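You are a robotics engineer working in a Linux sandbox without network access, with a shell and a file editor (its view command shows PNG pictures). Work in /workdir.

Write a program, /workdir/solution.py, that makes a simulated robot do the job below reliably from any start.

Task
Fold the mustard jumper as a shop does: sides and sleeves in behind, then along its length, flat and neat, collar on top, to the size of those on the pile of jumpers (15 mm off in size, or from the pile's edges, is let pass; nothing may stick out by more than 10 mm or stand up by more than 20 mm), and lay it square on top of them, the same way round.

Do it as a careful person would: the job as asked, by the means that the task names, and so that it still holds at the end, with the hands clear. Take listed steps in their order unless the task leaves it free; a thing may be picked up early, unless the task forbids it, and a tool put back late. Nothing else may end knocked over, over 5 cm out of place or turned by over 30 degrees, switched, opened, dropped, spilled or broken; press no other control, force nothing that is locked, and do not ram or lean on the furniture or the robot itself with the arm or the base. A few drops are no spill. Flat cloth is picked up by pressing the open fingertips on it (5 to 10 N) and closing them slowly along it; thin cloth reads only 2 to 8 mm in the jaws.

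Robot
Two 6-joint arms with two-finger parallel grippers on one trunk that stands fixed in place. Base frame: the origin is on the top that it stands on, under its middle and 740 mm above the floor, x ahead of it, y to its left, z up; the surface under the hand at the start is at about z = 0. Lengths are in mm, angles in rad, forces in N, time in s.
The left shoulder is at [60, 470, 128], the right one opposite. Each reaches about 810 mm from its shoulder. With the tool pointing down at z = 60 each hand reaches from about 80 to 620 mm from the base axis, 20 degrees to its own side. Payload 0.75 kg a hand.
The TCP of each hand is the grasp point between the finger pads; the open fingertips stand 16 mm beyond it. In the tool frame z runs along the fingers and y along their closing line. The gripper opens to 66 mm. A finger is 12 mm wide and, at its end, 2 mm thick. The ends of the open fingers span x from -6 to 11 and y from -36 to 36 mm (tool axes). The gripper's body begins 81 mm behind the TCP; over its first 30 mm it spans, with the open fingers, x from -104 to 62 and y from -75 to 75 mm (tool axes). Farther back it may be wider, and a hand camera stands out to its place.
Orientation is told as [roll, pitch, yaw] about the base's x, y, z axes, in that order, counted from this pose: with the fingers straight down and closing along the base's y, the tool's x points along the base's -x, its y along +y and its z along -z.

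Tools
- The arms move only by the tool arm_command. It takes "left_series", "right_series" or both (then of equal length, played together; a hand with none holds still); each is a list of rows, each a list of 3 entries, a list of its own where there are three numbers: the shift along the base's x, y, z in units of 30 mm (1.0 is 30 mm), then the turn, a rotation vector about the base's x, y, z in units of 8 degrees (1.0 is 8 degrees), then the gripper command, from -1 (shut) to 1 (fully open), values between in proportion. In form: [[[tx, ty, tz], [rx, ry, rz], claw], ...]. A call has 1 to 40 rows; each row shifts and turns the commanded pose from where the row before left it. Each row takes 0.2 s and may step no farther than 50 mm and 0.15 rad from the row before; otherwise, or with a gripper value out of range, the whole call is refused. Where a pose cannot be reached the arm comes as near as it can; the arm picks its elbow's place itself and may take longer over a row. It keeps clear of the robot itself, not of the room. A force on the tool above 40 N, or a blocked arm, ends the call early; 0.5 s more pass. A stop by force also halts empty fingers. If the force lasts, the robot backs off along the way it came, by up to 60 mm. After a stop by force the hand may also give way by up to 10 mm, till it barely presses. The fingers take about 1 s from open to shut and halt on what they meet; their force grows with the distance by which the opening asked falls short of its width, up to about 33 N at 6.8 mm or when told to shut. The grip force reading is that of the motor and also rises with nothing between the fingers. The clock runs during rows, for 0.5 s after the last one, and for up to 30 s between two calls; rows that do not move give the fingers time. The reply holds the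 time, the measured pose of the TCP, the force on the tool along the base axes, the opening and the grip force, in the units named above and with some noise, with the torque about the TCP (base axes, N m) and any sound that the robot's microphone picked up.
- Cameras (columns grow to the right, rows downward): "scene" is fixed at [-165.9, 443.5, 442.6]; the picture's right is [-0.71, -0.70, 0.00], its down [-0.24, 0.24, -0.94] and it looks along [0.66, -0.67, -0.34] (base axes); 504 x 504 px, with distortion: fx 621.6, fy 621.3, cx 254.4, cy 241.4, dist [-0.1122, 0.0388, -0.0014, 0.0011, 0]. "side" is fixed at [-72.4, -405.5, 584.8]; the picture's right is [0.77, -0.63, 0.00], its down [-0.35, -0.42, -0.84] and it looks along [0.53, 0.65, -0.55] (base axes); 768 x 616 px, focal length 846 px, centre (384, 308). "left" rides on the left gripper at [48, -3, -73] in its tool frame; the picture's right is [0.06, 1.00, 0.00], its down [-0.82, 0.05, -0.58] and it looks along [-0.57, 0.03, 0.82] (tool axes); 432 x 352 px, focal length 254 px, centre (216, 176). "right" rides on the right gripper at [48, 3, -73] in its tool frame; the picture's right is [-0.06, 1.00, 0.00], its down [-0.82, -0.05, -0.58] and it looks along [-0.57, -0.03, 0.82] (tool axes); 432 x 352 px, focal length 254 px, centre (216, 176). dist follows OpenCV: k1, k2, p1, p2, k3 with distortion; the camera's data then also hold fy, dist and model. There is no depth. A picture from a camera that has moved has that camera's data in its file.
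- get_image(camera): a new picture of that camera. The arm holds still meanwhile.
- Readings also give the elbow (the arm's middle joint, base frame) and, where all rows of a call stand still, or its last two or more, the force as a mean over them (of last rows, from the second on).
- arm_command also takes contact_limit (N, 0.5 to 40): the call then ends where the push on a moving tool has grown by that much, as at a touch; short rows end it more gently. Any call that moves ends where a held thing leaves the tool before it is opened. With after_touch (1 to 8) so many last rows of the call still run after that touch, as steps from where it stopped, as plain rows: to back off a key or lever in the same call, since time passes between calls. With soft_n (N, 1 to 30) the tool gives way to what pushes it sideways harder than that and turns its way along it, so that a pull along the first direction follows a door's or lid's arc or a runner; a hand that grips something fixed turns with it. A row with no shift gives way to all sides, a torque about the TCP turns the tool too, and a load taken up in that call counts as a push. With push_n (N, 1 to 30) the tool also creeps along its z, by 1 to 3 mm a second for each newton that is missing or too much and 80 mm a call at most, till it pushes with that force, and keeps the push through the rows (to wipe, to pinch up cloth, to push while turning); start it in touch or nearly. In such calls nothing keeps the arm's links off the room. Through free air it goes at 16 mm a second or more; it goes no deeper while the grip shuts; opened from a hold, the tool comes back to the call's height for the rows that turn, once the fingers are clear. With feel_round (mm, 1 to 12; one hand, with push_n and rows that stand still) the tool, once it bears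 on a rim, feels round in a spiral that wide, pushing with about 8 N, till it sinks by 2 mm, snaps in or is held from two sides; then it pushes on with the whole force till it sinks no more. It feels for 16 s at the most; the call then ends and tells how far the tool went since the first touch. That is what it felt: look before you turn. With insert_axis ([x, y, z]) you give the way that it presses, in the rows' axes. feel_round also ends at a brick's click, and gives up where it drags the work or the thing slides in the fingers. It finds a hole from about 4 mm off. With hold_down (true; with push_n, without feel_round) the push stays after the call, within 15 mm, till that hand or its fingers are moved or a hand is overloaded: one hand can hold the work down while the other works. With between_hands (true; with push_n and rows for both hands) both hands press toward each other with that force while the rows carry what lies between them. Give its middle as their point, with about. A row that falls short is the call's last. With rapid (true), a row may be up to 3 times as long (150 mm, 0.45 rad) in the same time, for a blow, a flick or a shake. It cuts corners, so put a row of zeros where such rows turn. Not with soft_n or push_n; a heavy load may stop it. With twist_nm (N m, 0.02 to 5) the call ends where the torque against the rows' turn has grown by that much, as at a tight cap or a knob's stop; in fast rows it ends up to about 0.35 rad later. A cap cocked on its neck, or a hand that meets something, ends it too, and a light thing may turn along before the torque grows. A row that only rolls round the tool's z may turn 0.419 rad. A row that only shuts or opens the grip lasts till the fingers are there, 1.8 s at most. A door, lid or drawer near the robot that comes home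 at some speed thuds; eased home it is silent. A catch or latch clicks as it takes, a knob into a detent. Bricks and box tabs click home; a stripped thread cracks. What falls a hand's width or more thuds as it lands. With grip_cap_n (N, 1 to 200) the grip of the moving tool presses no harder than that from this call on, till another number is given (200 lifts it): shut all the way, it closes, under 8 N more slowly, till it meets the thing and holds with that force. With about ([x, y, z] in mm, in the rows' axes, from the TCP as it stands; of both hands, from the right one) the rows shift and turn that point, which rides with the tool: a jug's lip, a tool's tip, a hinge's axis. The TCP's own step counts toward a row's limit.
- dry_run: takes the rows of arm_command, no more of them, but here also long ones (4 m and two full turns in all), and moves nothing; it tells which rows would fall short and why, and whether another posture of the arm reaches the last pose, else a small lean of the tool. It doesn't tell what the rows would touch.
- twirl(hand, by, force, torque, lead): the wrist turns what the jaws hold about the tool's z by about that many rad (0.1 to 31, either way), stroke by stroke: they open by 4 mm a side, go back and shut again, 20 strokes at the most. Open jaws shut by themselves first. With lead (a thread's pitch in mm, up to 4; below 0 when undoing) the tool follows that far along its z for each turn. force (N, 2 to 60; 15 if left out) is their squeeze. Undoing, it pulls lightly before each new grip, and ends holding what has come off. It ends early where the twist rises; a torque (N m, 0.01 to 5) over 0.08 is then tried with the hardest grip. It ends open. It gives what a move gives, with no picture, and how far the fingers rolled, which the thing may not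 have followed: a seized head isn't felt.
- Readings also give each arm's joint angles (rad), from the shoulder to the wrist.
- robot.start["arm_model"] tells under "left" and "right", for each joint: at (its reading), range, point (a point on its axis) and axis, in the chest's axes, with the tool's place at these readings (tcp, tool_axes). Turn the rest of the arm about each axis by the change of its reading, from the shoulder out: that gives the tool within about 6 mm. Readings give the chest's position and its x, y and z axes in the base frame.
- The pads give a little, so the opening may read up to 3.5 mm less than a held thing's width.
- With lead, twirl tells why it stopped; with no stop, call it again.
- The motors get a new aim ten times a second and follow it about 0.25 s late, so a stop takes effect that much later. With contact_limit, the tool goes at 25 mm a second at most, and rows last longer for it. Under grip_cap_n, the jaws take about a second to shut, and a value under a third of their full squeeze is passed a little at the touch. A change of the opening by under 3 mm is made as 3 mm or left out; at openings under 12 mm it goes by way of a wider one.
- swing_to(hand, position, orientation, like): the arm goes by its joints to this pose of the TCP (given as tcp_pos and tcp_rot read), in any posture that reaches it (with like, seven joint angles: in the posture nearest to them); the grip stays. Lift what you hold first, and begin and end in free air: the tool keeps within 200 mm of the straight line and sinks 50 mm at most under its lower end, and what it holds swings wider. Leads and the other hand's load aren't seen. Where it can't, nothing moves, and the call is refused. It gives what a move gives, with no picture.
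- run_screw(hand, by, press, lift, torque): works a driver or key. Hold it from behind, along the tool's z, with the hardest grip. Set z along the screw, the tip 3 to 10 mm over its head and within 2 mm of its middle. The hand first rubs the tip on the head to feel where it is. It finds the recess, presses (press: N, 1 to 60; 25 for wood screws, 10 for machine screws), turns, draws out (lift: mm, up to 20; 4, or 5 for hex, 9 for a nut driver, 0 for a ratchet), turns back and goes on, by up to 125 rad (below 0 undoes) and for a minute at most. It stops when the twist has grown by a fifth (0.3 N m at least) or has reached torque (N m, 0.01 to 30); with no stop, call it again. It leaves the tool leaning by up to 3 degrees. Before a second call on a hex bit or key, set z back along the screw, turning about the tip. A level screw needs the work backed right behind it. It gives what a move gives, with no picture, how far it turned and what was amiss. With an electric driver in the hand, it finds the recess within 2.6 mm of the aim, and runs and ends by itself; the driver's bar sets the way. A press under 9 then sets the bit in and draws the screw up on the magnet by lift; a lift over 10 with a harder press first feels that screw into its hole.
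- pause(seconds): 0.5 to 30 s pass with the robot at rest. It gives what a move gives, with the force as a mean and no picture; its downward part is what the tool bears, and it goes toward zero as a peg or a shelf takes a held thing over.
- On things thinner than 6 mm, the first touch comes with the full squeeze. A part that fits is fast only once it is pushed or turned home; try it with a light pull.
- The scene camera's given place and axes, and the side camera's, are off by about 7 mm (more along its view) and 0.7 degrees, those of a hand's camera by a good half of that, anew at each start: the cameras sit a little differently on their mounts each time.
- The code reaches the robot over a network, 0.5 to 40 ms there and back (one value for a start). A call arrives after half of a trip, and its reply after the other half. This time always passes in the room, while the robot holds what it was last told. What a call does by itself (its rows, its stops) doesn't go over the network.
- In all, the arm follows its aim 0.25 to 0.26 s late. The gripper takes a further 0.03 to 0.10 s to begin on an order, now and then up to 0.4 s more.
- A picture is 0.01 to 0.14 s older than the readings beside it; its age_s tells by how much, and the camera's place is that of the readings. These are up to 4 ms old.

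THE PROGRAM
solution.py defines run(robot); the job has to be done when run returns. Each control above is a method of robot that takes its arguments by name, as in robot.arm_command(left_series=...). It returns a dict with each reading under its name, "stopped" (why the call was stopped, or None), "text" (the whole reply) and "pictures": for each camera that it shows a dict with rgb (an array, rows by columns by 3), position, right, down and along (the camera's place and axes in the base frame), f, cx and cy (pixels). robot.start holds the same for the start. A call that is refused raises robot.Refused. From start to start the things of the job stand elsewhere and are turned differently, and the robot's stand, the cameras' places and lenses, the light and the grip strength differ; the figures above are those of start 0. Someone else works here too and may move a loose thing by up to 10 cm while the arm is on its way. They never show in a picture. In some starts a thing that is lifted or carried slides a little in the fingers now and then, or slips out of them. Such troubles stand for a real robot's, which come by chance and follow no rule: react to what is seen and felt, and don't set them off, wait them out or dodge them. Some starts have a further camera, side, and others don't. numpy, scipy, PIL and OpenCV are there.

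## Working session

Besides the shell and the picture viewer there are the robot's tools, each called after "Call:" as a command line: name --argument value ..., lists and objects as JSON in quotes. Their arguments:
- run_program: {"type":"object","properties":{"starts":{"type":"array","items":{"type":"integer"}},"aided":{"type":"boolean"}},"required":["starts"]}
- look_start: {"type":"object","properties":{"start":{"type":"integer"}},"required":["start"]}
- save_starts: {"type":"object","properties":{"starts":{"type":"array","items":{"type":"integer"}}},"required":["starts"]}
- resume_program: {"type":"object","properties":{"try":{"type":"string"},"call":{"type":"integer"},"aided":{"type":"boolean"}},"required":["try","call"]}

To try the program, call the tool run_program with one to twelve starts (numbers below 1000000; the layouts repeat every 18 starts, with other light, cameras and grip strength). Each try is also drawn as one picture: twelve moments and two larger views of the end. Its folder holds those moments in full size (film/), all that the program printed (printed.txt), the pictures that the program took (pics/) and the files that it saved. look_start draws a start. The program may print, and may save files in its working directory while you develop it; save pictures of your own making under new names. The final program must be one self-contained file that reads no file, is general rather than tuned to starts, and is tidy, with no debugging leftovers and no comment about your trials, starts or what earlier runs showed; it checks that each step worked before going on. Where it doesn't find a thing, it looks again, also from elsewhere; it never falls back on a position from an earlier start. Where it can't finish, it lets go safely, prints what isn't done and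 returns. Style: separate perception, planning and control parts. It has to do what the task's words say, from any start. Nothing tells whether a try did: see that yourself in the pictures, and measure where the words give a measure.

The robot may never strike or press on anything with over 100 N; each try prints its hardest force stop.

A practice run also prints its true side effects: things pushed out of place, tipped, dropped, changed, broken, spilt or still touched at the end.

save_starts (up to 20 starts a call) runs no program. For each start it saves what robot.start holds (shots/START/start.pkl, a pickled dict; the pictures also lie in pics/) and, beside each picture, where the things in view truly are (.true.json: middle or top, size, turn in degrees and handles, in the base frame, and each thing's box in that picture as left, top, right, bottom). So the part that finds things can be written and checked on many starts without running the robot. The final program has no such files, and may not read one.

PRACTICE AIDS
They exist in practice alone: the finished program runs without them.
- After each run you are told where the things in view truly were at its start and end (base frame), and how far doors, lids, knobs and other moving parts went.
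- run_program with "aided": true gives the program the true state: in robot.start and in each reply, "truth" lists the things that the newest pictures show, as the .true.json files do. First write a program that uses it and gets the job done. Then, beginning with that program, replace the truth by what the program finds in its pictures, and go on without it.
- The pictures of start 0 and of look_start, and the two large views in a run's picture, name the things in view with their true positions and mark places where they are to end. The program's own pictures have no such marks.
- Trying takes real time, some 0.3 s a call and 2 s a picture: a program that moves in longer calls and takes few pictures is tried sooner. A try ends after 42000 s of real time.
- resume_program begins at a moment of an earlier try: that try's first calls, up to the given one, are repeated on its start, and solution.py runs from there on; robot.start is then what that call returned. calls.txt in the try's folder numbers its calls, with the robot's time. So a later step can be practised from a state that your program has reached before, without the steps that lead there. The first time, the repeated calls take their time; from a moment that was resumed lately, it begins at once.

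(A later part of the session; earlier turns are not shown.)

```bash
cd /workdir; ls; ls dev; cmp solution.py dev/fold.py && echo same; wc -l solution.py; ls runs 2>/dev/null | tail -20
```

```text
dev
pics
runs
shots
solution.py
start0
__pycache__
armfit.py
bite.py
build.sh
caltest.py
camerr.py
core.py
corners.py
exp.py
fold.py
kin.py
lay2.py
layers.py
layouts.pk
lean.py
lib0.py
look.py
mock.py
moves.py
outline.py
piletest.py
score.py
score2.py
sheet.py
skew.py
slabs.py
src
summ.py
tips.py
util.py
wrap.py
same
1392 solution.py
026_start106
026_start107
026_start91
026_start93
026_start95
026_start96
026_start97
026_start98
027_start108
027_start110
027_start112
027_start113
027_start114
027_start115
027_start117
027_start118
027_start120
027_start121
027_start122
027_start125
```

```bash
cd /workdir/dev; cat src/a_base.py src/c_planning.py
```

```text
"""Fold the mustard jumper as a shop does and lay it square on the pile.

The jumper lies face down. Its sleeves and sides are folded in, then the hem goes over the
collar. The packet is turned round, hung from its fold by both hands and draped on the pile,
which brings the collar on top. Only one arm reaches the pile's place, so the pile is slid
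nearer for that and pushed back afterwards.

Lengths are in mm, forces in N, and angles in degrees except for joints and rotation vectors.
"""
from dataclasses import dataclass, replace

import cv2
import numpy as np
from scipy.ndimage import map_coordinates
from scipy.optimize import least_squares
from scipy.spatial.transform import Rotation

HANDS = ("left", "right")
SIDE = {"left": 1, "right": -1}
HAND_ON = {1: "left", -1: "right"}


class Setback(Exception):
    """A move went wrong in a way that a new look and another try may mend."""


class Unfinished(Exception):
    """The job cannot be taken any further."""


# ---------------------------------------------------------------------------------------------
# Geometry
# ---------------------------------------------------------------------------------------------

def direction(heading):
    return np.array([np.cos(np.radians(heading)), np.sin(np.radians(heading))])


def bearing(vector):
    return np.degrees(np.arctan2(vector[1], vector[0]))


def wrapped(angle, period=360):
    return (angle + period / 2) % period - period / 2


def unit(vector):
    return np.asarray(vector, float) / np.linalg.norm(vector)


def rotation(vector):
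    angle = np.linalg.norm(vector)
    if angle < 1e-12:
        return np.eye(3)
    x, y, z = np.asarray(vector) / angle
    cross = np.array([[0, -z, y], [z, 0, -x], [-y, x, 0]])
    return np.eye(3) + np.sin(angle) * cross + (1 - np.cos(angle)) * cross @ cross


def turn_between(start, end):
    return Rotation.from_matrix(end @ start.T).as_rotvec()


def densified(corners, step):
    edges = zip(corners, np.roll(corners, -1, axis=0))
    return np.vstack([np.linspace(a, b, int(np.linalg.norm(b - a) / step) + 1, endpoint=False)
                      for a, b in edges])


@dataclass(frozen=True)
class Frame:
    """A place on the table; u runs along its heading and v to the left of that."""
    x: float
    y: float
    heading: float

    @property
    def origin(self):
        return np.array([self.x, self.y])

    @property
    def axes(self):
        return np.array([direction(self.heading), direction(self.heading + 90)])

    def world(self, uv):
        return self.origin + np.asarray(uv) @ self.axes

    def local(self, xy):
        return (np.asarray(xy) - self.origin) @ self.axes.T

    def moved(self, u=0.0, v=0.0, turn=0.0):
        return Frame(*self.world([u, v]), self.heading + turn)

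    def toward(self, goal, share):
        return Frame(*(self.origin + share * (goal.origin - self.origin)),
                     self.heading + share * (goal.heading - self.heading))

    def is_near(self, other, distance, angle):
        return (np.linalg.norm(other.origin - self.origin) <= distance
                and abs(other.heading - self.heading) <= angle)

    def pose(self, uv, z, turn=0.0, pitch=0.0, roll=0.0):
        return pose(self.world(uv), z, self.heading + turn, pitch, roll)


@dataclass(frozen=True)
class Box:
    """A rectangle round the origin of a frame, at the height of its outline."""
    frame: Frame
    length: float
    width: float
    height: float

    def distance(self, xy):
        beyond = np.abs(self.frame.local(xy)) - [self.length / 2, self.width / 2]
        return beyond.max(axis=-1)


class Shape:
    """A closed outline, with the signed distance to it (negative inside)."""
    MARGIN = 160

    def __init__(self, points):
        self.points = np.asarray(points, float)
        self.corner = np.floor(self.points.min(axis=0)) - self.MARGIN
        size = (self.points.max(axis=0) + self.MARGIN - self.corner).astype(int)
        inside = np.zeros(size, np.uint8)
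        polygon = np.round((self.points - self.corner)[:, ::-1] * 16).astype(np.int32)
        cv2.fillPoly(inside, [polygon], 1, shift=4)
        self.centroid = self.corner + np.argwhere(inside).mean(axis=0)
        field = (cv2.distanceTransform(1 - inside, cv2.DIST_L2, cv2.DIST_MASK_PRECISE)
                 - cv2.distanceTransform(inside, cv2.DIST_L2, cv2.DIST_MASK_PRECISE))
        self.field = cv2.GaussianBlur(field, (0, 0), 1.0).astype(float)

    def distance(self, xy):
        cells = np.moveaxis(np.asarray(xy) - self.corner, -1, 0)
        return map_coordinates(self.field, cells, order=1, mode="nearest")

    def across(self, frame, u):
        """The lowest and highest v of the outline at this u."""
        return self._span(frame.local(self.points), u)

    def along(self, frame, v):
        """The lowest and highest u of the outline at this v."""
        return self._span(frame.local(self.points)[:, ::-1], v)

    @staticmethod
    def _span(points, at):
        cut = points[np.abs(points[:, 0] - at) < 4, 1]
        if len(cut) == 0:
            raise Setback("the jumper's outline is not as expected")
        return np.array([cut.min(), cut.max()])


# ---------------------------------------------------------------------------------------------
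# Arm model
# ---------------------------------------------------------------------------------------------

FINGERS_DOWN = np.diag([-1.0, 1.0, -1.0])
FINGERTIPS = np.array([2.5, 0.0, 16.0])     # from the TCP, in tool axes
CAMERA_TO_TIPS = np.array([-45.5, 0.0, 89.0])
WRIST_TO_TIPS = 216
UPPER_ARM, FOREARM = 306, 300
EASY_REACH = 575                            # shoulder to wrist
FULL_OPENING = 66
MOVING_JOINTS = [0, 1, 3, 4, 5, 6]
SAGGING_JOINTS = [1, 2, 4]
# Likely size of an arm's errors: joint offsets, sag under load, the camera's shift and turn.
ERROR_SIZES = np.array([0.04] * 6 + [0.004] * 3 + [4.0] * 3 + [0.01] * 3)


def pose(xy, z, heading, pitch=0.0, roll=0.0):
    """A wish for the fingertips. The hand's camera looks toward the heading; pitch points
    the fingers that way and roll to the left of it."""
    return np.array([xy[0], xy[1], z, heading, pitch, roll], float)


def raised(wish, z):
    return np.r_[wish[:2], z, wish[3:]]


def tool_axes(heading, pitch, roll):
    return Rotation.from_euler("ZXY", [heading, roll, -pitch], degrees=True).as_matrix() \
        @ FINGERS_DOWN


class Arm:
    """Kinematics of one arm, with the errors that lie between its readings and the truth."""

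    def __init__(self, start, hand):
        model, chest = start["arm_model"][hand], np.array(start["chest position"])
        self.hand = hand
        self.rest = np.array(model["at"])[MOVING_JOINTS]
        self.limits = np.array(model["range"])[MOVING_JOINTS]
        self.pivots = np.array(model["point"])[MOVING_JOINTS] + chest
        self.hinges = np.array([unit(model["axis"][j]) for j in MOVING_JOINTS])
        self.rest_tcp = np.array(model["tcp"]) + chest
        self.rest_axes = Rotation.from_matrix(np.array(model["tool_axes"]).T).as_matrix()
        self.shoulder = self.pivots[1]
        self.errors = np.zeros(len(ERROR_SIZES))
        self.read(start)

    def read(self, reply):
        self.joints = np.array(reply[self.hand + "_joint angles"])[MOVING_JOINTS]
        self.read_tcp = np.array(reply[self.hand + "_tcp_pos"])
        turn = Rotation.from_euler("xyz", reply[self.hand + "_tcp_rot"])
        self.read_axes = turn.as_matrix() @ FINGERS_DOWN
        self.gap = reply[self.hand + "_finger_gap"]
        self.support = reply[self.hand + "_force"][2]
        self.correct(self.errors)

    def correct(self, errors):
        self.errors = errors
        tcp, self.axes = self.truly(self.read_tcp, self.read_axes, self.joints, errors)
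        self.tips = tcp + self.axes @ FINGERTIPS

    def chain(self, joints):
        """TCP, tool axes, and each joint's pivot and hinge."""
        turn, shift, pivots, hinges = np.eye(3), np.zeros(3), [], []
        for hinge, pivot, angle in zip(self.hinges, self.pivots, joints - self.rest):
            pivots.append(turn @ pivot + shift)
            hinges.append(turn @ hinge)
            step = rotation(hinge * angle)
            shift = turn @ (pivot - step @ pivot) + shift
            turn = turn @ step
        return turn @ self.rest_tcp + shift, turn @ self.rest_axes, np.array(pivots), \
            np.array(hinges)

    def offsets(self, joints, errors):
        """True joint angles less the read ones."""
        tcp, axes, pivots, hinges = self.chain(joints)
        masses = np.array([(pivots[1] + pivots[2]) / 2, (pivots[2] + pivots[4]) / 2,
                           tcp + axes @ [10, 0, -110]])
        weights = np.array([8.0, 8.0, 9.0])
        offsets = errors[:6].copy()
        for first, joint in enumerate(SAGGING_JOINTS):
            lever = weights[first:] @ (masses[first:] - pivots[joint]) / 1000
            offsets[joint] += errors[6 + first] * (hinges[joint] @ [-lever[1], lever[0], 0])
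        return offsets

    def truly(self, position, axes, joints, errors):
        """Where something on the hand truly is, given where it is read to be."""
        read_tcp, read_axes = self.chain(joints)[:2]
        true_tcp, true_axes = self.chain(joints + self.offsets(joints, errors))[:2]
        turn = true_axes @ read_axes.T
        return true_tcp + turn @ (position - read_tcp), turn @ axes

    def command_for(self, tips, axes, joints):
        """The TCP, axes and joints to ask for so that the fingertips truly get there."""
        tcp = tips - axes @ FINGERTIPS
        joints = joints + self.offsets(joints, self.errors)
        for _ in range(60):
            now, now_axes, pivots, hinges = self.chain(joints)
            miss = np.r_[tcp - now, 200 * turn_between(now_axes, axes)]
            if np.linalg.norm(miss) < 0.2:
                break
            jacobian = np.vstack([np.cross(hinges, now - pivots).T, 200 * hinges.T])
            step = np.linalg.solve(jacobian.T @ jacobian + 100 * np.eye(6), jacobian.T @ miss)
            joints = np.clip(joints + step * min(1, 0.3 / np.abs(step).max()), *self.limits.T)
        joints = joints - self.offsets(joints, self.errors)
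        return *self.chain(joints)[:2], joints

    def stretch(self, wish):
        """Distance from the shoulder to the wrist."""
        wrist = wish[:3] - WRIST_TO_TIPS * tool_axes(*wish[3:])[:, 2]
        return np.linalg.norm(wrist - self.shoulder)

    def leaned(self, wish):
        """The tool axes nearest to the wish that are in reach and clear the table."""
        pitch, roll = np.meshgrid(wish[4] + np.arange(-45, 56), wish[5] + np.arange(-75, 76))
        a, b = np.radians(pitch), np.radians(roll)
        fingers = np.stack([np.sin(a), np.cos(a) * np.sin(b), -np.cos(a) * np.cos(b)], -1)
        fingers = fingers @ rotation([0, 0, np.radians(wish[3])]).T
        wrist = wish[:3] - WRIST_TO_TIPS * fingers - self.shoulder
        stretch = np.linalg.norm(wrist, axis=-1)
        radius = np.linalg.norm(wrist[..., :2], axis=-1)
        elbow = (stretch ** 2 + FOREARM ** 2 - UPPER_ARM ** 2) / (2 * FOREARM * stretch)
        slope = np.arctan2(wrist[..., 2], radius) - np.arccos(np.clip(elbow, -1, 1))
        outward = (wrist[..., :2] * fingers[..., :2]).sum(-1) / radius
        bend = np.arccos(np.clip(np.cos(slope) * outward + np.sin(slope) * fingers[..., 2], -1, 1))
        body = (max(wish[2], 0) - 75 * np.abs(np.sin(b))
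                + (97 * np.cos(a) + np.minimum(104 * np.sin(a), -62 * np.sin(a))) * np.cos(b))
        breaches = ((stretch - EASY_REACH) / 4, (bend - 2.05) / 0.02, (170 - radius) / 10,
                    (14 - body) / 3)
        cost = ((pitch - wish[4]) / 35) ** 2 + ((roll - wish[5]) / 15) ** 2 \
            + sum(np.maximum(0, breach) ** 2 for breach in breaches)
        best = np.unravel_index(cost.argmin(), cost.shape)
        return tool_axes(wish[3], pitch[best], roll[best])


# ---------------------------------------------------------------------------------------------
# Planning
# ---------------------------------------------------------------------------------------------

WORK_X = 140                    # where the neck lies best for both hands
PARKING = Frame(290, -155, -3)  # where the packet waits for the pile
# Between these places of the pile both hands reach over it without leaning further.
LOADING = Frame(305, 155, -12), Frame(345, 160, -24)
SPLAY = 30                      # two hands that work side by side lean apart by this
SLEEVE_CREASE = -11             # its heading in the jumper's frame
FOLDED_SLEEVE_REACH = 220
WAIST = 336
# The cloth that a crease and its pinch use up.
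SLEEVE_SLACK, SHOULDER_SLACK, WAIST_SLACK, LENGTH_SLACK = 30, 16, 0, 26
FOLD_GRIP = (32, 13)            # the packet is pinched this far from its sides and its fold
# Once the packet is laid down, its fold lies this far beyond each hand's pinch.
FOLD_OVERHANG = {"left": 29, "right": 25}
PUSH_BEND = 0.18                # a pushed pile follows curves up to this, in degrees a mm
CALIBRATION_POSES = ((-90, 150, 260, 0, -15, -15), (-60, 130, 250, 50, -20, -20),
                     (-130, 120, 170, 10, 20, -20), (-70, 230, 230, -60, 0, 0),
                     (70, 150, 200, -120, -10, 15), (20, 260, 150, -90, 15, 0))
# The fold's way up from the table, as (u, v, z), and down onto the pile, as (u, z, roll).
LIFT = ((3, 0, 40), (18, 0, 90), (42, 0, 140), (62, 0, 180), (68, 15, 212), (55, 65, 250))
DRAPE = ((-162, 139, 0), (-112, 137, 6), (-62, 113, 14), (-32, 87, 20), (-12, 60, 26), (0, 34, 30))


@dataclass
class Carry:
    """Each hand pinches at the first pose of its way and lets go at the last."""
    ways: dict
    opening: float
    withdraw: tuple = (0, 0, 18)
    release: float = 22


def mirrored(wish, side):
    return np.asarray(wish, float) * [1, side, 1, side, 1, side]


def calibration_poses(centre):
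    return [{hand: mirrored(wish, SIDE[hand]) + [centre[0], centre[1] / 2, 0, 0, 0, 0]
             for hand in HANDS} for wish in CALIBRATION_POSES]


def survey_pose(arm, frame, half_width, stagger):
    """Above the hand's own edge of the jumper, or as near to that as the arm reaches. The hands
    are staggered, so that each sees past its fingers to one end."""
    side = SIDE[arm.hand]
    ahead = stagger * side * (1 if frame.y > 0 else -1)
    wish = frame.pose((ahead, side * half_width), 330, -side * 90, -2)
    while arm.stretch(wish) > EASY_REACH - 5 and wish[2] > 200:
        wish += [0, 8 * np.sign(arm.shoulder[1] - wish[1]), -6, 0, 0, 0]
    return wish


def uncrossed(wishes):
    """The same poses, with each hand drawn out to its own side of the other."""
    if len(wishes) < 2:
        return wishes
    gap = wishes["left"][1] - wishes["right"][1]
    outward = max(0, 110 - gap / 2) if gap < 90 else 0
    return {hand: wish + [0, SIDE[hand] * outward, 0, 0, 0, 0] for hand, wish in wishes.items()}


def aside_pose(hand, middle_y):
    return pose((290, middle_y + SIDE[hand] * 360), 260, -SIDE[hand] * 90)


def overhead_poses(arm, frame, z, offsets, half_size=135):
    """Poses with the camera at these offsets over the frame and all round it in view."""
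    def poses(heading):
        for offset in offsets:
            pitch = -np.degrees(np.arctan2(half_size + offset, z - 90))
            camera = np.r_[frame.origin + offset * direction(heading), z]
            tips = camera + tool_axes(heading, pitch, 0) @ CAMERA_TO_TIPS
            yield pose(tips, tips[2], heading, pitch)

    def awkwardness(heading):
        twist = abs(heading - bearing(frame.origin - arm.shoulder[:2]))
        lean = max(np.linalg.norm(turn_between(arm.leaned(wish), tool_axes(*wish[3:])))
                   for wish in poses(heading))
        return np.degrees(lean) + 0.01 * abs(heading) + max(0, twist - 140)

    return list(poses(min((frame.heading + turn for turn in (-180, -90, 0, 90)), key=awkwardness)))


def arch(start, end, height, power, count):
    """A way over a crease, flatter than a half circle so that the cloth stays slack. The hand
    rolls only on the way down."""
    angles = np.linspace(0, np.pi, count + 1)
    radii = (np.abs(np.cos(angles)) ** power + np.sin(angles) ** power) ** (-1 / power)
    way = np.linspace(start, end, count + 1)
    way[:, :2] = (start[:2] + end[:2]) / 2 - np.outer(radii * np.cos(angles), (end - start)[:2] / 2)
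    way[:, 2] += height * radii * np.sin(angles)
    way[:, 5] = np.interp(angles / np.pi, [0.4, 0.9], [start[5], end[5]])
    return way


def sleeve_fold(shape, frame, side):
    """The cuff goes across the back, over a crease through the armpit."""
    points = frame.local(shape.points) * [1, side]
    root = ARMPIT + [-48, 18]
    lengths = np.linalg.norm(points - root, axis=1) * (points[:, 1] > FOLDED_SLEEVE_REACH - 20)
    cuff = points[lengths > lengths.max() - 8].mean(axis=0)
    pick = cuff - 7 * unit(cuff - root)
    normal = direction(SLEEVE_CREASE + 90)
    span = 2 * (pick - ARMPIT) @ normal - SLEEVE_SLACK
    place = pick - span * normal
    way = arch(frame.pose(pick * [1, side], 4, -side * 40),
               frame.pose(place * [1, side], 14, side * (40 + 2 * SLEEVE_CREASE), 0, side * 35),
               0.24 * span, 1.7, 14)
    beyond_cuff = direction(frame.heading + side * (2 * SLEEVE_CREASE - 50))
    return Carry({HAND_ON[side]: way}, 30, (*20 * beyond_cuff, 12))


def side_fold(shape, frame, side, width, last):
    """The far hand takes the shoulder, the near one the waist. The first crease lies half the
    width from the middle, and the last one the whole width from the first."""
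    points = frame.local(shape.points) * [1, side]
    shoulder = points[np.argmax(points @ direction(135)), 0] + 14
    ways = {}
    for hand, u, slack, z, turn, roll in ((HAND_ON[-side], shoulder, SHOULDER_SLACK, 24, 38, 30),
                                          (HAND_ON[side], WAIST, WAIST_SLACK, 16, 0, 8)):
        far_edge, edge = np.sort(side * shape.across(frame, u))
        crease = width + far_edge if last else width / 2 + np.clip((far_edge + edge) / 4, -6, 6)
        v = edge - 8
        span = max(2 * (v - crease) - slack, 50)
        ways[hand] = arch(frame.pose((u, side * v), 4, side * turn),
                          frame.pose((u, side * (v - span)), z, -side * turn, 0, side * roll),
                          0.4 * span, 1.6, 10)
    return Carry(ways, 26, (*-8 * side * frame.axes[1], 18))


def length_fold(shape, frame, length):
    """Both corners of the hem go up to the collar."""
    top = frame.local(shape.points)[:, 0].min()
    edges = shape.across(frame, 340)
    ways = {}
    for hand, side in SIDE.items():
        v = side * ((side * edges).max() - 16)
        hem = shape.along(frame, v)[1] - 9
        span = 2 * (hem - top - length) - LENGTH_SLACK
        ways[hand] = arch(frame.pose((hem, v), 4, -side * 90, SPLAY),
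                          frame.pose((hem - span, v), 30, -side * 90, SPLAY, side * 15),
                          0.38 * span, 1.5, 16)
    return Carry(ways, 32, (*-14 * frame.axes[0], 10))


def gliding(start, goal, grips, z):
    """Ways for hands that stay at their (u, v) while the frame goes from start to goal."""
    count = int(max(np.linalg.norm(goal.origin - start.origin) / 15,
                    abs(goal.heading - start.heading) / 5)) + 2
    frames = [start.toward(goal, share) for share in np.linspace(0, 1, count)]
    return {hand: np.array([frame.pose(uv, z, turn, pitch) for frame in frames])
            for hand, (uv, turn, pitch) in grips.items()}


def side_by_side(u, v, half_gap):
    return {hand: ((u, v + side * half_gap), -side * 90, SPLAY) for hand, side in SIDE.items()}


def pull(shape, frame, goal):
    """Two pressing hands draw the jumper toward the goal by its leading edge."""
    along, across = frame.local(goal.origin)
    if abs(along) > max(0.8 * abs(across), 20):
        u = 65 if along < 0 else 310
        grips = side_by_side(u, shape.across(frame, u).mean(), 65)
        goal = frame.moved(along, np.clip(across, -0.7 * abs(along), 0.7 * abs(along)),
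                           goal.heading - frame.heading)
    else:
        side = 1 if across > 0 else -1
        v = side * (min((side * shape.across(frame, u)).max() for u in (90, 280)) - 40)
        far = 1 if frame.toward(goal, 0.5).world((280, v))[1] > 0 else -1
        grips = {HAND_ON[far]: ((280, v), -far * 90, 20), HAND_ON[-far]: ((90, v), far * 90, 20)}
    return gliding(frame, goal, grips, 8), goal


def turning_stroke(packet, goal):
    """Two pressing hands take the packet toward the goal, by a quarter turn at the most."""
    strokes = np.ceil(max(abs(goal.heading - packet.heading), 1) / 90)
    end = packet.toward(goal, 1 / strokes)
    end = replace(end, x=max(end.x, goal.x))
    turn = end.heading - packet.heading
    return gliding(replace(packet, heading=-turn / 2), replace(end, heading=turn / 2),
                   side_by_side(0, 0, 58), 22), end


def push_course(start, goal):
    """A pushed pile goes square to the pushed face, so it has to be steered to its goal.
    Gives the way that face looks, the curve's bends at both ends, and how badly they serve."""
    chord = goal.origin - start.origin
    length, turn = np.linalg.norm(chord), goal.heading - start.heading
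    face = 90 * round(wrapped(bearing(chord) - start.heading - turn / 2) / 90)
    slant = wrapped(bearing(chord) - start.heading - face)
    first, last = np.meshgrid(*[np.linspace(-PUSH_BEND, PUSH_BEND, 41) * length] * 2)
    cost = (length * np.radians((2 * first + last) / 6 - slant)) ** 2 \
        + ((first + last) / 2 - turn) ** 2 + 1000 * (first ** 2 + last ** 2) / length ** 2
    return face, first.flat[cost.argmin()], last.flat[cost.argmin()], cost.min()


def loading_place(home):
    """The pile's frame for loading, turned so that one push takes it home again."""
    places = [Frame.toward(*LOADING, share) for share in np.linspace(0, 1, 7)]
    return min(places, key=lambda place: push_course(place, home)[-1])


def pile_push(start, goal, half_size):
    """The left hand's way behind one face of the pile, and where that takes the pile."""
    face, first, last, _ = push_course(start, goal)
    chord = goal.origin - start.origin
    shares = np.linspace(0, 1, int(np.linalg.norm(chord) / 15) + 2)
    headings = start.heading + first * shares + (last - first) * shares ** 2 / 2
    steps = direction(face + (headings[1:] + headings[:-1]) / 2).T
    course = np.vstack([np.zeros(2), np.cumsum(steps, axis=0)])
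    course *= chord @ course[-1] / (course[-1] @ course[-1])
    frames = [Frame(*(start.origin + xy), heading) for xy, heading in zip(course, headings)]
    behind = -direction(face) * half_size
    lean = (face, 32) if face in (0, -90) else (face - 180 * np.sign(face), -32)
    way = [frame.pose(behind, 6, *lean) for frame in frames]
    clear = [frame.pose(behind - 42 * direction(face), 6, *lean) for frame in (start, frames[-1])]
    return np.array([clear[0], *way, clear[1]]), frames[-1]


def over_far_edge(pile, z):
    return {hand: pile.frame.pose((pile.length / 2, side * 55), z, -side * 90, SPLAY)
            for hand, side in SIDE.items()}


def transfer(shape, packet, pile, pile_top, far_edges):
    """The packet hangs from its fold and is trailed over the pile, collar first."""
    frame = packet.frame
    edges = shape.across(frame, -packet.length / 2 + 25)
    middle, half_gap = edges.mean(), max(np.ptp(edges) / 2 - FOLD_GRIP[0], 54)
    hanging = pile_top + packet.length + 22
    ways = {}
    for hand, side in SIDE.items():
        grip = middle + side * half_gap
        fold = shape.along(frame, grip)[0] + FOLD_GRIP[1]
        way = [frame.pose((fold + u, grip + v), z, -side * 90, SPLAY)
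               for u, v, z in ((0, 0, 10), *LIFT)]
        release = far_edges[hand] - FOLD_OVERHANG[hand]
        course = [(-115, -150, hanging, 0), (-135, -55, hanging - 10, 0),
                  (-135, 0, pile_top + 146, 0)]
        course += [(release + u, 0, pile_top + z, trail) for u, z, trail in DRAPE]
        way += [pile.pose((u, v + side * (half_gap - 1)), z, -side * 90, SPLAY, -side * trail)
                for u, v, z, trail in course]
        ways[hand] = np.array(way)
    return Carry(ways, 46, (*26 * pile.axes[0], 18), 32)


def pats(frame, z):
    """Places for both hands to press the packet flat: at its fold, then in its middle."""
    return [{hand: frame.pose((u, side * 55), z, -side * 90, SPLAY) for hand, side in SIDE.items()}
            for u in (45, -10)]
```

```bash
cd /workdir/dev; cat src/d_control.py src/e_job.py
```

```text
# ---------------------------------------------------------------------------------------------
# Control
# ---------------------------------------------------------------------------------------------

ROW_SHIFT, ROW_TURN, ROWS_PER_CALL = 49, 0.147, 40
SHIFT_UNIT, TURN_UNIT = 30, np.radians(8)
CLEAR_HEIGHT = 130
HOVER = 75
EMPTY_GAP = 0.9
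JOINT_FRICTION = 8              # shows as a force though the hand touches nothing


class Hands:
    """Moves the true fingertips of both arms."""

    def __init__(self, robot):
        self.robot = robot
        self.arms = {hand: Arm(robot.start, hand) for hand in HANDS}
        self.opening = dict.fromkeys(HANDS, FULL_OPENING)
        self.aim, self.command, self.trim = {}, {}, {}
        for hand in HANDS:
            self.take_stock(hand)

    def take_stock(self, hand):
        """Aim and command start afresh from where the hand is."""
        arm = self.arms[hand]
        heading, roll, pitch = Rotation.from_matrix(arm.axes @ FINGERS_DOWN).as_euler("ZXY", True)
        known = self.aim[hand][3] if hand in self.aim else 0
        self.aim[hand] = pose(arm.tips, arm.tips[2], known + wrapped(heading - known), -pitch, roll)
        self.command[hand] = (arm.read_tcp, arm.read_axes)
        self.trim[hand] = np.zeros(6)

    def look(self, hand):
        return View(self.robot.get_image(camera=hand)["pictures"][hand], self.arms[hand])

    def move(self, ways, step=45, opening=None, hold=0):
        """The hands pass their waypoints together."""
        ways = {hand: np.vstack([self.aim[hand], way]) for hand, way in ways.items()}
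        legs = np.diff(np.array(list(ways.values())), axis=1)
        counts = np.maximum(np.linalg.norm(legs[..., :3], axis=-1) / step,
                            np.linalg.norm(legs[..., 3:], axis=-1) / 8).max(axis=0)
        counts = np.maximum(np.ceil(counts - 1e-6), 1).astype(int)
        stations = np.concatenate([leg + np.arange(1, n + 1) / n for leg, n in enumerate(counts)])
        stations = np.r_[stations, [stations[-1]] * hold]
        commands = {}
        for hand, way in ways.items():
            wishes = np.array([np.interp(stations, range(len(way)), part) for part in way.T]).T
            commands[hand] = self._commands(hand, wishes)
            self.aim[hand] = way[-1]
            if opening is not None:
                self.opening[hand] = opening
        self._play(commands)

    def _commands(self, hand, wishes):
        arm, trim = self.arms[hand], self.trim[hand]
        joints, commands = arm.joints, []
        for wish in wishes:
            tcp, axes, joints = arm.command_for(wish[:3], arm.leaned(wish), joints)
            commands.append((tcp + trim[:3], rotation(trim[3:]) @ axes))
        return commands

    def _play(self, commands):
        rows = []
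        for targets in zip(*commands.values()):
            steps = {hand: (tcp - self.command[hand][0], turn_between(self.command[hand][1], axes))
                     for hand, (tcp, axes) in zip(commands, targets)}
            parts = int(max(max(np.linalg.norm(shift) / ROW_SHIFT, np.linalg.norm(turn) / ROW_TURN)
                            for shift, turn in steps.values())) + 1
            row = {}
            for hand, (shift, turn) in steps.items():
                if np.linalg.norm(shift) < 0.3 and np.linalg.norm(turn) < 0.002:
                    shift, turn = np.zeros(3), np.zeros(3)
                tcp, axes = self.command[hand]
                self.command[hand] = (tcp + shift, rotation(turn) @ axes)
                row[hand] = [(shift / parts / SHIFT_UNIT).tolist(),
                             (turn / parts / TURN_UNIT).tolist(),
                             2 * self.opening[hand] / FULL_OPENING - 1]
            rows += [row] * parts
        for first in range(0, len(rows), ROWS_PER_CALL):
            self._send({hand + "_series": [row[hand] for row in rows[first:first + ROWS_PER_CALL]]
                        for hand in commands})
        if any(np.linalg.norm(self.command[h][0] - self.arms[h].read_tcp) > 45 for h in commands):
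            self._give_up("a hand fell short of its aim")

    def _send(self, series):
        try:
            reply = self.robot.arm_command(**series)
        except self.robot.Refused as refusal:
            self._give_up(f"a move was refused: {refusal}")
        for arm in self.arms.values():
            arm.read(reply)
        if reply["stopped"]:
            self._give_up(f"a move was stopped: {reply['stopped']}")

    def _give_up(self, reason):
        for hand in HANDS:
            self.take_stock(hand)
        raise Setback(reason)

    def travel(self, goals, hold=0):
        """Up into free air, clear of each other, and to the goals with open fingers."""
        def free(wishes):
            return {hand: raised(wish, max(wish[2], CLEAR_HEIGHT)) for hand, wish in wishes.items()}

        here = {hand: self.aim[hand] for hand in goals}
        stops = [here]
        for stop in (free(here), uncrossed(free(here)), uncrossed(free(goals)), free(goals), goals):
            if any(np.any(stop[hand] != stops[-1][hand]) for hand in goals):
                stops.append(stop)
        self.move({hand: [stop[hand] for stop in stops[1:] or stops] for hand in goals},
                  opening=FULL_OPENING, hold=hold)

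    def grip(self, hands, opening):
        self.move({hand: self.aim[hand] for hand in hands}, opening=opening)

    def settle(self, hands, tolerance=1.5):
        """Trim away the soft joints' miss over the table."""
        for _ in range(3):
            late = {}
            for hand in hands:
                arm, aim = self.arms[hand], self.aim[hand]
                axes = arm.leaned(aim)
                turn = turn_between(arm.axes, axes)
                miss = np.linalg.norm((aim[:3] - arm.tips)[:2])
                if max(miss, 50 * np.linalg.norm(turn)) > tolerance:
                    shift = (aim[:3] - arm.tips + (arm.axes - axes) @ FINGERTIPS) * [1, 1, 0]
                    limit = np.repeat([15, 0.06], 3)
                    self.trim[hand] = np.clip(self.trim[hand] + np.r_[shift, 0.7 * turn],
                                              -limit, limit)
                    late[hand] = aim
            if not late:
                return
            self.move(late)

    def level(self, heights):
        """Bring the fingertips to these heights, whatever the joints give."""
        for _ in range(3):
            misses = {hand: z - self.arms[hand].tips[2] for hand, z in heights.items()}
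            late = {hand: raised(self.aim[hand], self.aim[hand][2] + np.clip(miss, -10, 10))
                    for hand, miss in misses.items() if abs(miss) > 2.5}
            if not late:
                return
            self.move(late)

    def press(self, goals, force, opening):
        """From above the goals, the fingertips come down till they press with this force."""
        self.move({hand: raised(goal, goal[2] + 14) for hand, goal in goals.items()}, step=22,
                  opening=opening)
        self.settle(goals)
        free = {hand: self.arms[hand].support for hand in goals}
        self.move({hand: raised(goal, goal[2] + 1) for hand, goal in goals.items()}, step=7)
        while True:
            lower = {}
            for hand, goal in goals.items():
                arm, aim = self.arms[hand], self.aim[hand]
                push = arm.support - free[hand]
                if arm.tips[2] < goal[2] + 7:
                    push = max(push, arm.tips[2] - aim[2] - 14)
                else:
                    push -= JOINT_FRICTION
                if push < force and aim[2] > goal[2] - 35:
                    step = np.interp(np.linalg.norm(arm.tips - arm.shoulder), [380, 600], [2.5, 6])
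                    lower[hand] = raised(aim, aim[2] - step)
            if not lower:
                return
            self.move(lower)

    def holding(self, hands):
        return all(self.arms[hand].gap > EMPTY_GAP for hand in hands)

    def pinch(self, plan, force):
        """Pinch the cloth at the ways' starts; a hand that misses it tries farther in."""
        empty = plan.ways
        for inward in (0, 6, 12):
            if inward:
                self.let_go(empty, plan.opening)
            self.press({hand: way[0] + np.r_[inward * unit((way[3] - way[0])[:2]), 0, 0, 0, 0]
                        for hand, way in empty.items()}, force, plan.opening)
            self.grip(empty, 0)
            self.grip(empty, 0)
            empty = {hand: way for hand, way in plan.ways.items() if not self.holding([hand])}
            if not empty:
                return
        raise Setback("the fingers missed the cloth")

    def carry(self, plan, force):
        """Pinch the cloth, take it along the ways and let go; after a mishap, put it back."""
        self.pinch(plan, force)
        for hand, way in plan.ways.items():
            self.aim[hand] = way[0]
        try:
            self.move({hand: [*way[1:-1], raised(way[-1], way[-1][2] + 8)]
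                       for hand, way in plan.ways.items()}, step=25)
            if not self.holding(plan.ways):
                raise Setback("the cloth slipped out of the fingers")
        except Setback:
            self._retrace(plan.ways)
            raise
        self.settle(plan.ways, 3)
        self.level({hand: way[-1][2] for hand, way in plan.ways.items()})
        self.let_go(plan.ways, plan.release, plan.withdraw)

    def _retrace(self, ways):
        if any(self.holding([hand]) for hand in ways):
            misses = sum(np.linalg.norm(way[:, :3] - self.arms[hand].tips, axis=1)
                         for hand, way in ways.items())
            self.move({hand: way[misses.argmin()::-1] for hand, way in ways.items()}, step=25)

    def let_go(self, hands, opening=30, withdraw=(0, 0, 18)):
        self.grip(hands, opening)
        away = np.array([[*withdraw, 0, 0, 0], [*withdraw[:2], 65, 0, 0, 0]])
        self.move({hand: self.aim[hand] + away for hand in hands}, step=17)

    def drag(self, ways, force):
        """Press on something with open fingertips and slide it along the ways."""
        self.press({hand: way[0] for hand, way in ways.items()}, force, FULL_OPENING)
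        self.move({hand: [raised(wish, self.aim[hand][2]) for wish in way[1:]]
                   for hand, way in ways.items()}, step=18)
        self.move({hand: raised(way[-1], way[-1][2] + 60) for hand, way in ways.items()}, step=20)

    def pat(self, goals, force):
        """Press straight down and lift again; gives the heights at which the fingers bore."""
        self.press(goals, force, FULL_OPENING)
        heights = {hand: self.arms[hand].tips[2] for hand in goals}
        self.move({hand: raised(goal, goal[2] + 45) for hand, goal in goals.items()}, step=20)
        return heights

    def shove(self, hand, way):
        """Push along the way with the open fingertips just clear of the table."""
        arm = self.arms[hand]
        self.travel({hand: raised(way[0], CLEAR_HEIGHT + 40)})
        self.press({hand: way[0]}, 4, FULL_OPENING)
        level = z = arm.tips[2] + 2
        for first in range(1, len(way) - 1, 3):
            self.move({hand: [raised(wish, z) for wish in way[first:-1][:3]]}, step=16)
            z -= np.clip(0.7 * (arm.tips[2] - level), -3, 4)
        self.move({hand: [raised(way[-1], z) for z in (level + 10, CLEAR_HEIGHT + 40)]}, step=25)


# ---------------------------------------------------------------------------------------------
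# The job
# ---------------------------------------------------------------------------------------------

TRIES = 4
PINCH_FORCE, DRAG_FORCE, PILE_FORCE = 6, 5, 19
PACKET_HEIGHT = 12
PILE_RIM = 4                    # the pile's corners stand out beyond its sides
PILE_SHOULDER = 3               # its outline lies this far below a pressing fingertip
PILE_GUESSES = ((390, 520), (390, 340), (300, 620), (470, 600))


class Job:
    def __init__(self, robot):
        self.hands = Hands(robot)
        self.frame = None           # the jumper's: at the neck, later in the packet's middle
        self.shape = None           # its outline, as long as nothing has touched it
        self.sleeves_out = [1, -1]
        self.open_sides = [1, -1]
        self.packet = None
        self.pile = self.pile_hue = self.pile_top = self.size = None
        self.home = None            # where the pile stood, once it has been moved
        self.loaded = False
        self.flaws = []

    def steps(self):
        return [("find the jumper", self.calibrate),
                ("measure the pile", self.measure_pile),
                ("fold the left sleeve", lambda: self.fold_sleeve(1)),
                ("fold the right sleeve", lambda: self.fold_sleeve(-1)),
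                ("fold the first side", self.fold_side),
                ("fold the second side", self.fold_side),
                ("fold it along its length", self.fold_length),
                ("turn the packet", self.turn_packet),
                ("bring the pile nearer", self.fetch_pile),
                ("lay the packet on the pile", self.lay_on_pile),
                ("pat it flat", self.pat_flat)]

    def persist(self, step):
        """Run a step; after a setback, let go, look afresh and run it again."""
        for tries_left in reversed(range(TRIES)):
            try:
                return step()
            except Setback as setback:
                self.shape = None
                self.free_hands()
                if not tries_left:
                    raise Unfinished(str(setback)) from None

    def free_hands(self):
        for _ in range(TRIES):
            low = [hand for hand in HANDS if self.hands.aim[hand][2] < CLEAR_HEIGHT
                   or self.hands.opening[hand] < FULL_OPENING]
            try:
                if low:
                    self.hands.let_go(low, FULL_OPENING)
                return
            except Setback:
                continue

    # Looking

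    def survey(self, centre, half_widths, stagger, z):
        """The jumper's whole outline; if need be, look again from elsewhere."""
        for wider in (0, 50, 130):
            self.hands.travel({hand: survey_pose(arm, centre, half_widths[SIDE[hand]] + wider,
                                                 stagger)
                               for hand, arm in self.hands.arms.items()}, hold=1)
            shape, seen = mustard_shape([self.hands.look(hand) for hand in HANDS], centre.origin, z)
            if seen > 0.9:
                return shape
            if shape:
                centre = Frame(*shape.centroid, centre.heading)
        raise Setback("the jumper is not wholly in view")

    def look_at_jumper(self):
        if self.shape:
            return
        half_widths = {side: 330 if side in self.sleeves_out else 170 if side in self.open_sides
                       else 130 for side in (1, -1)}
        shape = self.survey(self.frame.moved(180), half_widths, 70, 4 if self.open_sides else 8)
        if self.open_sides:
            self.frame, miss = align(shape, landmarks(self.open_sides), self.frame)
            if miss > 12:
                raise Setback("the jumper does not lie flat")
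        else:
            strip = fit_box(lambda z: shape.points, Box(self.frame, 0, 0, 0)).frame
            self.frame = strip.moved(shape.along(strip, 0)[1] - BODY_LENGTH)
        self.shape = shape

    def look_at_packet(self):
        if not self.shape:
            upright = replace(self.frame, heading=0)
            self.shape = self.survey(upright, {1: 130, -1: 130}, 25, PACKET_HEIGHT)
            self.packet = fit_box(lambda z: self.shape.points, Box(self.frame, 0, 0, 0))
            self.frame = self.packet.frame

    def look_down(self, frame, z, offsets, half_size=135):
        views = []
        for wish in overhead_poses(self.hands.arms["left"], frame, z, offsets, half_size):
            self.hands.travel({"left": wish}, hold=1)
            views.append(self.hands.look("left"))
        return views

    def pile_mask(self, view):
        return view.mustard if self.loaded else view.of_hue(self.pile_hue)

    def find_pile(self):
        for place in PILE_GUESSES:
            view, = self.look_down(Frame(*place, 0), 450, [-40], 200)
            centre, hue = pile_patch(view, 60)
            if centre is not None:
                self.pile_hue = hue
                box = top_box([view], self.pile_mask, Box(Frame(*centre, 0), 0, 0, 60))
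                if box:
                    return box
        raise Setback("the pile is not in view")

    def look_at_pile(self, offsets=(0,)):
        """The top of the pile, seen from right above it."""
        guess = self.pile or self.find_pile()
        for _ in range(3):
            views = self.look_down(guess.frame, guess.height + 315, offsets)
            box = top_box(views, self.pile_mask, guess)
            if box and box.frame.is_near(guess.frame, 35, 45) and min(box.length, box.width) > 120:
                return box, views
            if not box and self.loaded:
                break
            guess = replace(guess, frame=(box or self.find_pile()).frame)
        raise Setback("the top of the pile is not in view")

    def approach(self, ways, mask_of, shape, z):
        """Hover over the ways' starts and make sure that the thing is still there."""
        self.hands.travel({hand: raised(way[0], way[0][2] + HOVER) for hand, way in ways.items()},
                          hold=1)
        views = [self.hands.look(hand) for hand in ways]
        for view, way in zip(views, ways.values()):
            if mismatch(view, mask_of(view), shape, z, way[0][:2]) > 0.1:
                raise Setback("the work is no longer where it was seen")
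        return views

    # Handling

    def stand_aside(self, hand, middle_y):
        self.hands.travel({hand: aside_pose(hand, middle_y)})

    def carry(self, planner, *details):
        """Plan from the survey, then once more from close by, and carry that out."""
        shape, self.shape = self.shape, None
        views = self.approach(planner(shape, *details).ways, lambda view: view.mustard, shape, 8)
        self.hands.carry(planner(refined(shape, views, 5), *details), PINCH_FORCE)

    def drag(self, ways, goal):
        self.approach(ways, lambda view: view.mustard, self.shape, 8)
        self.shape = None
        self.hands.drag(ways, DRAG_FORCE)
        self.frame = goal

    def bring_to(self, goal, y_tolerance):
        for _ in range(3):
            self.look_at_jumper()
            if (abs(self.frame.x - goal.x) < 28 and abs(self.frame.y - goal.y) < y_tolerance
                    and abs(self.frame.heading - goal.heading) < 7):
                return
            self.drag(*pull(self.shape, self.frame, goal))
        self.look_at_jumper()

    # Steps

    def calibrate(self):
        """Find the flat jumper, and learn the arms' errors from its known outline."""
        for centre in (Frame(350, -40, 0), Frame(260, -40, 0), Frame(430, -100, 0)):
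            self.hands.travel({hand: survey_pose(arm, centre, 310, 60)
                               for hand, arm in self.hands.arms.items()}, hold=1)
            views = [self.hands.look(hand) for hand in HANDS]
            shape, _ = mustard_shape(views, centre.origin, FLAT_HEIGHT, carve=False)
            if shape:
                break
        else:
            raise Setback("no mustard jumper is in view")
        frame, _ = align(shape, CUT.points, Frame(*(shape.centroid - CUT.centroid), 0))
        for goals in calibration_poses(frame.world((180, 0))):
            self.hands.travel(goals, hold=1)
            views += [self.hands.look(hand) for hand in HANDS]
        errors, self.frame = calibrate(self.hands.arms, views, frame)
        for hand, arm in self.hands.arms.items():
            arm.correct(errors[hand])

    def measure_pile(self):
        self.pile = None
        self.pile, views = self.look_at_pile((-100, 25))
        if collar_turn(views[-1], self.pile) != 0:
            raise Setback("the pile's collar does not face the robot")
        goal = self.pile.frame.pose((0, 0), self.pile.height + 12)
        self.approach({"left": [goal]}, self.pile_mask, self.pile, self.pile.height)
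        self.pile_top = self.hands.pat({"left": goal}, PINCH_FORCE)["left"]
        self.pile = top_box(views[-1:], self.pile_mask,
                            replace(self.pile, height=self.pile_top - PILE_SHOULDER))
        self.size = np.array([self.pile.length, self.pile.width]) + PILE_RIM

    def fold_sleeve(self, side):
        self.look_at_jumper()
        if overhang(self.shape, self.frame, side) > FOLDED_SLEEVE_REACH:
            self.stand_aside(HAND_ON[-side], self.frame.y)
            self.carry(sleeve_fold, self.frame, side)
            self.look_at_jumper()
        if overhang(self.shape, self.frame, side) > FOLDED_SLEEVE_REACH:
            raise Setback("the sleeve still lies out")
        self.sleeves_out.remove(side)

    def fold_side(self):
        """The side that lies nearer to the middle of the table goes first."""
        self.look_at_jumper()
        side = min(self.open_sides, key=lambda side: side * (self.frame.y - 8))
        self.bring_to(Frame(WORK_X, -side * 35, 0), 28)
        self.carry(side_fold, self.frame, side, self.size[1], len(self.open_sides) == 1)
        self.open_sides.remove(side)
        try:
            self.persist(self.look_at_jumper)
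            if np.ptp(self.shape.across(self.frame, 250)) > 265 - 50 * (not self.open_sides):
                raise Setback("the side did not stay folded")
        except Setback:
            self.open_sides.append(side)
            raise

    def fold_length(self):
        self.bring_to(Frame(WORK_X, 0, 0), 60)
        neck = self.frame
        self.carry(length_fold, neck, self.size[0])
        self.frame = neck.moved(85, turn=-180)
        self.persist(self.look_at_packet)
        if self.packet.length > 0.75 * BODY_LENGTH:
            self.frame = neck
            raise Setback("the hem did not stay on the collar")

    def turn_packet(self):
        for _ in range(4):
            self.look_at_packet()
            if self.frame.is_near(PARKING, 35, 15):
                return
            self.drag(*turning_stroke(self.frame, PARKING))
        raise Setback("the packet does not follow the hands")

    def fetch_pile(self):
        self.stand_aside("right", 0)
        for _ in range(3):
            self.pile, _ = self.look_at_pile()
            start = self.pile.frame
            goal = loading_place(self.home or start)
            if start.is_near(goal, 25, 10):
                return
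            ways = gliding(start, goal, {"left": ((0, 0), 0, 0)}, self.pile_top + 6)
            self.approach(ways, self.pile_mask, self.pile, self.pile.height)
            self.home = self.home or start
            self.hands.drag(ways, PILE_FORCE)
            self.pile = replace(self.pile, frame=goal)
        raise Setback("the pile does not follow the hand")

    def lay_on_pile(self):
        self.shape = None
        self.fetch_pile()
        self.hands.travel(over_far_edge(self.pile, self.pile_top + 45), hold=1)
        views = {hand: self.hands.look(hand) for hand in HANDS}
        far_edges = {hand: far_end(view, self.pile_mask(view), self.pile)
                     for hand, view in views.items()}
        self.turn_packet()
        self.carry(transfer, self.packet, self.pile.frame, self.pile_top, far_edges)
        self.loaded = True

    def pat_flat(self):
        below = self.pile.frame
        self.pile = replace(self.pile, height=self.pile_top + 24)
        for goals in pats(below, self.pile_top + 32):
            self.hands.travel({hand: raised(goal, goal[2] + 45) for hand, goal in goals.items()})
            self.hands.pat(goals, PINCH_FORCE)
        self.stand_aside("right", 100)
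        laid, _ = self.look_at_pile()
        if not laid.frame.is_near(below, 12, 8):
            self.flaws.append("the jumper does not lie square on the pile")

    def return_pile(self):
        self.stand_aside("right", 0)
        for tolerance in (15, 20, 25, 35):
            self.pile = replace(self.pile, frame=self.look_at_pile()[0].frame)
            if self.pile.frame.is_near(self.home, tolerance, 15):
                return
            way, reached = pile_push(self.pile.frame, self.home, self.size[1] / 2 + 6)
            self.hands.shove("left", way)
            self.pile = replace(self.pile, frame=reached)
        raise Setback("the pile does not go back to its place")

    def clear_hands(self):
        self.hands.travel({hand: aside_pose(hand, 0) for hand in HANDS})

    def run(self):
        steps = self.steps()
        for index, (name, step) in enumerate(steps):
            if not self.attempt(name, step):
                self.flaws += [f"not begun: {later}" for later, _ in steps[index + 1:]]
                break
        if self.home:
            self.attempt("put the pile back", self.return_pile)
        self.attempt("clear the hands", self.clear_hands)
        print("\n".join(self.flaws) or "The jumper lies folded on the pile.")

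    def attempt(self, name, step):
        try:
            self.persist(step)
        except Unfinished as reason:
            self.flaws.append(f"could not {name}: {reason}")
            return False
        return True


def run(robot):
    Job(robot).run()
```

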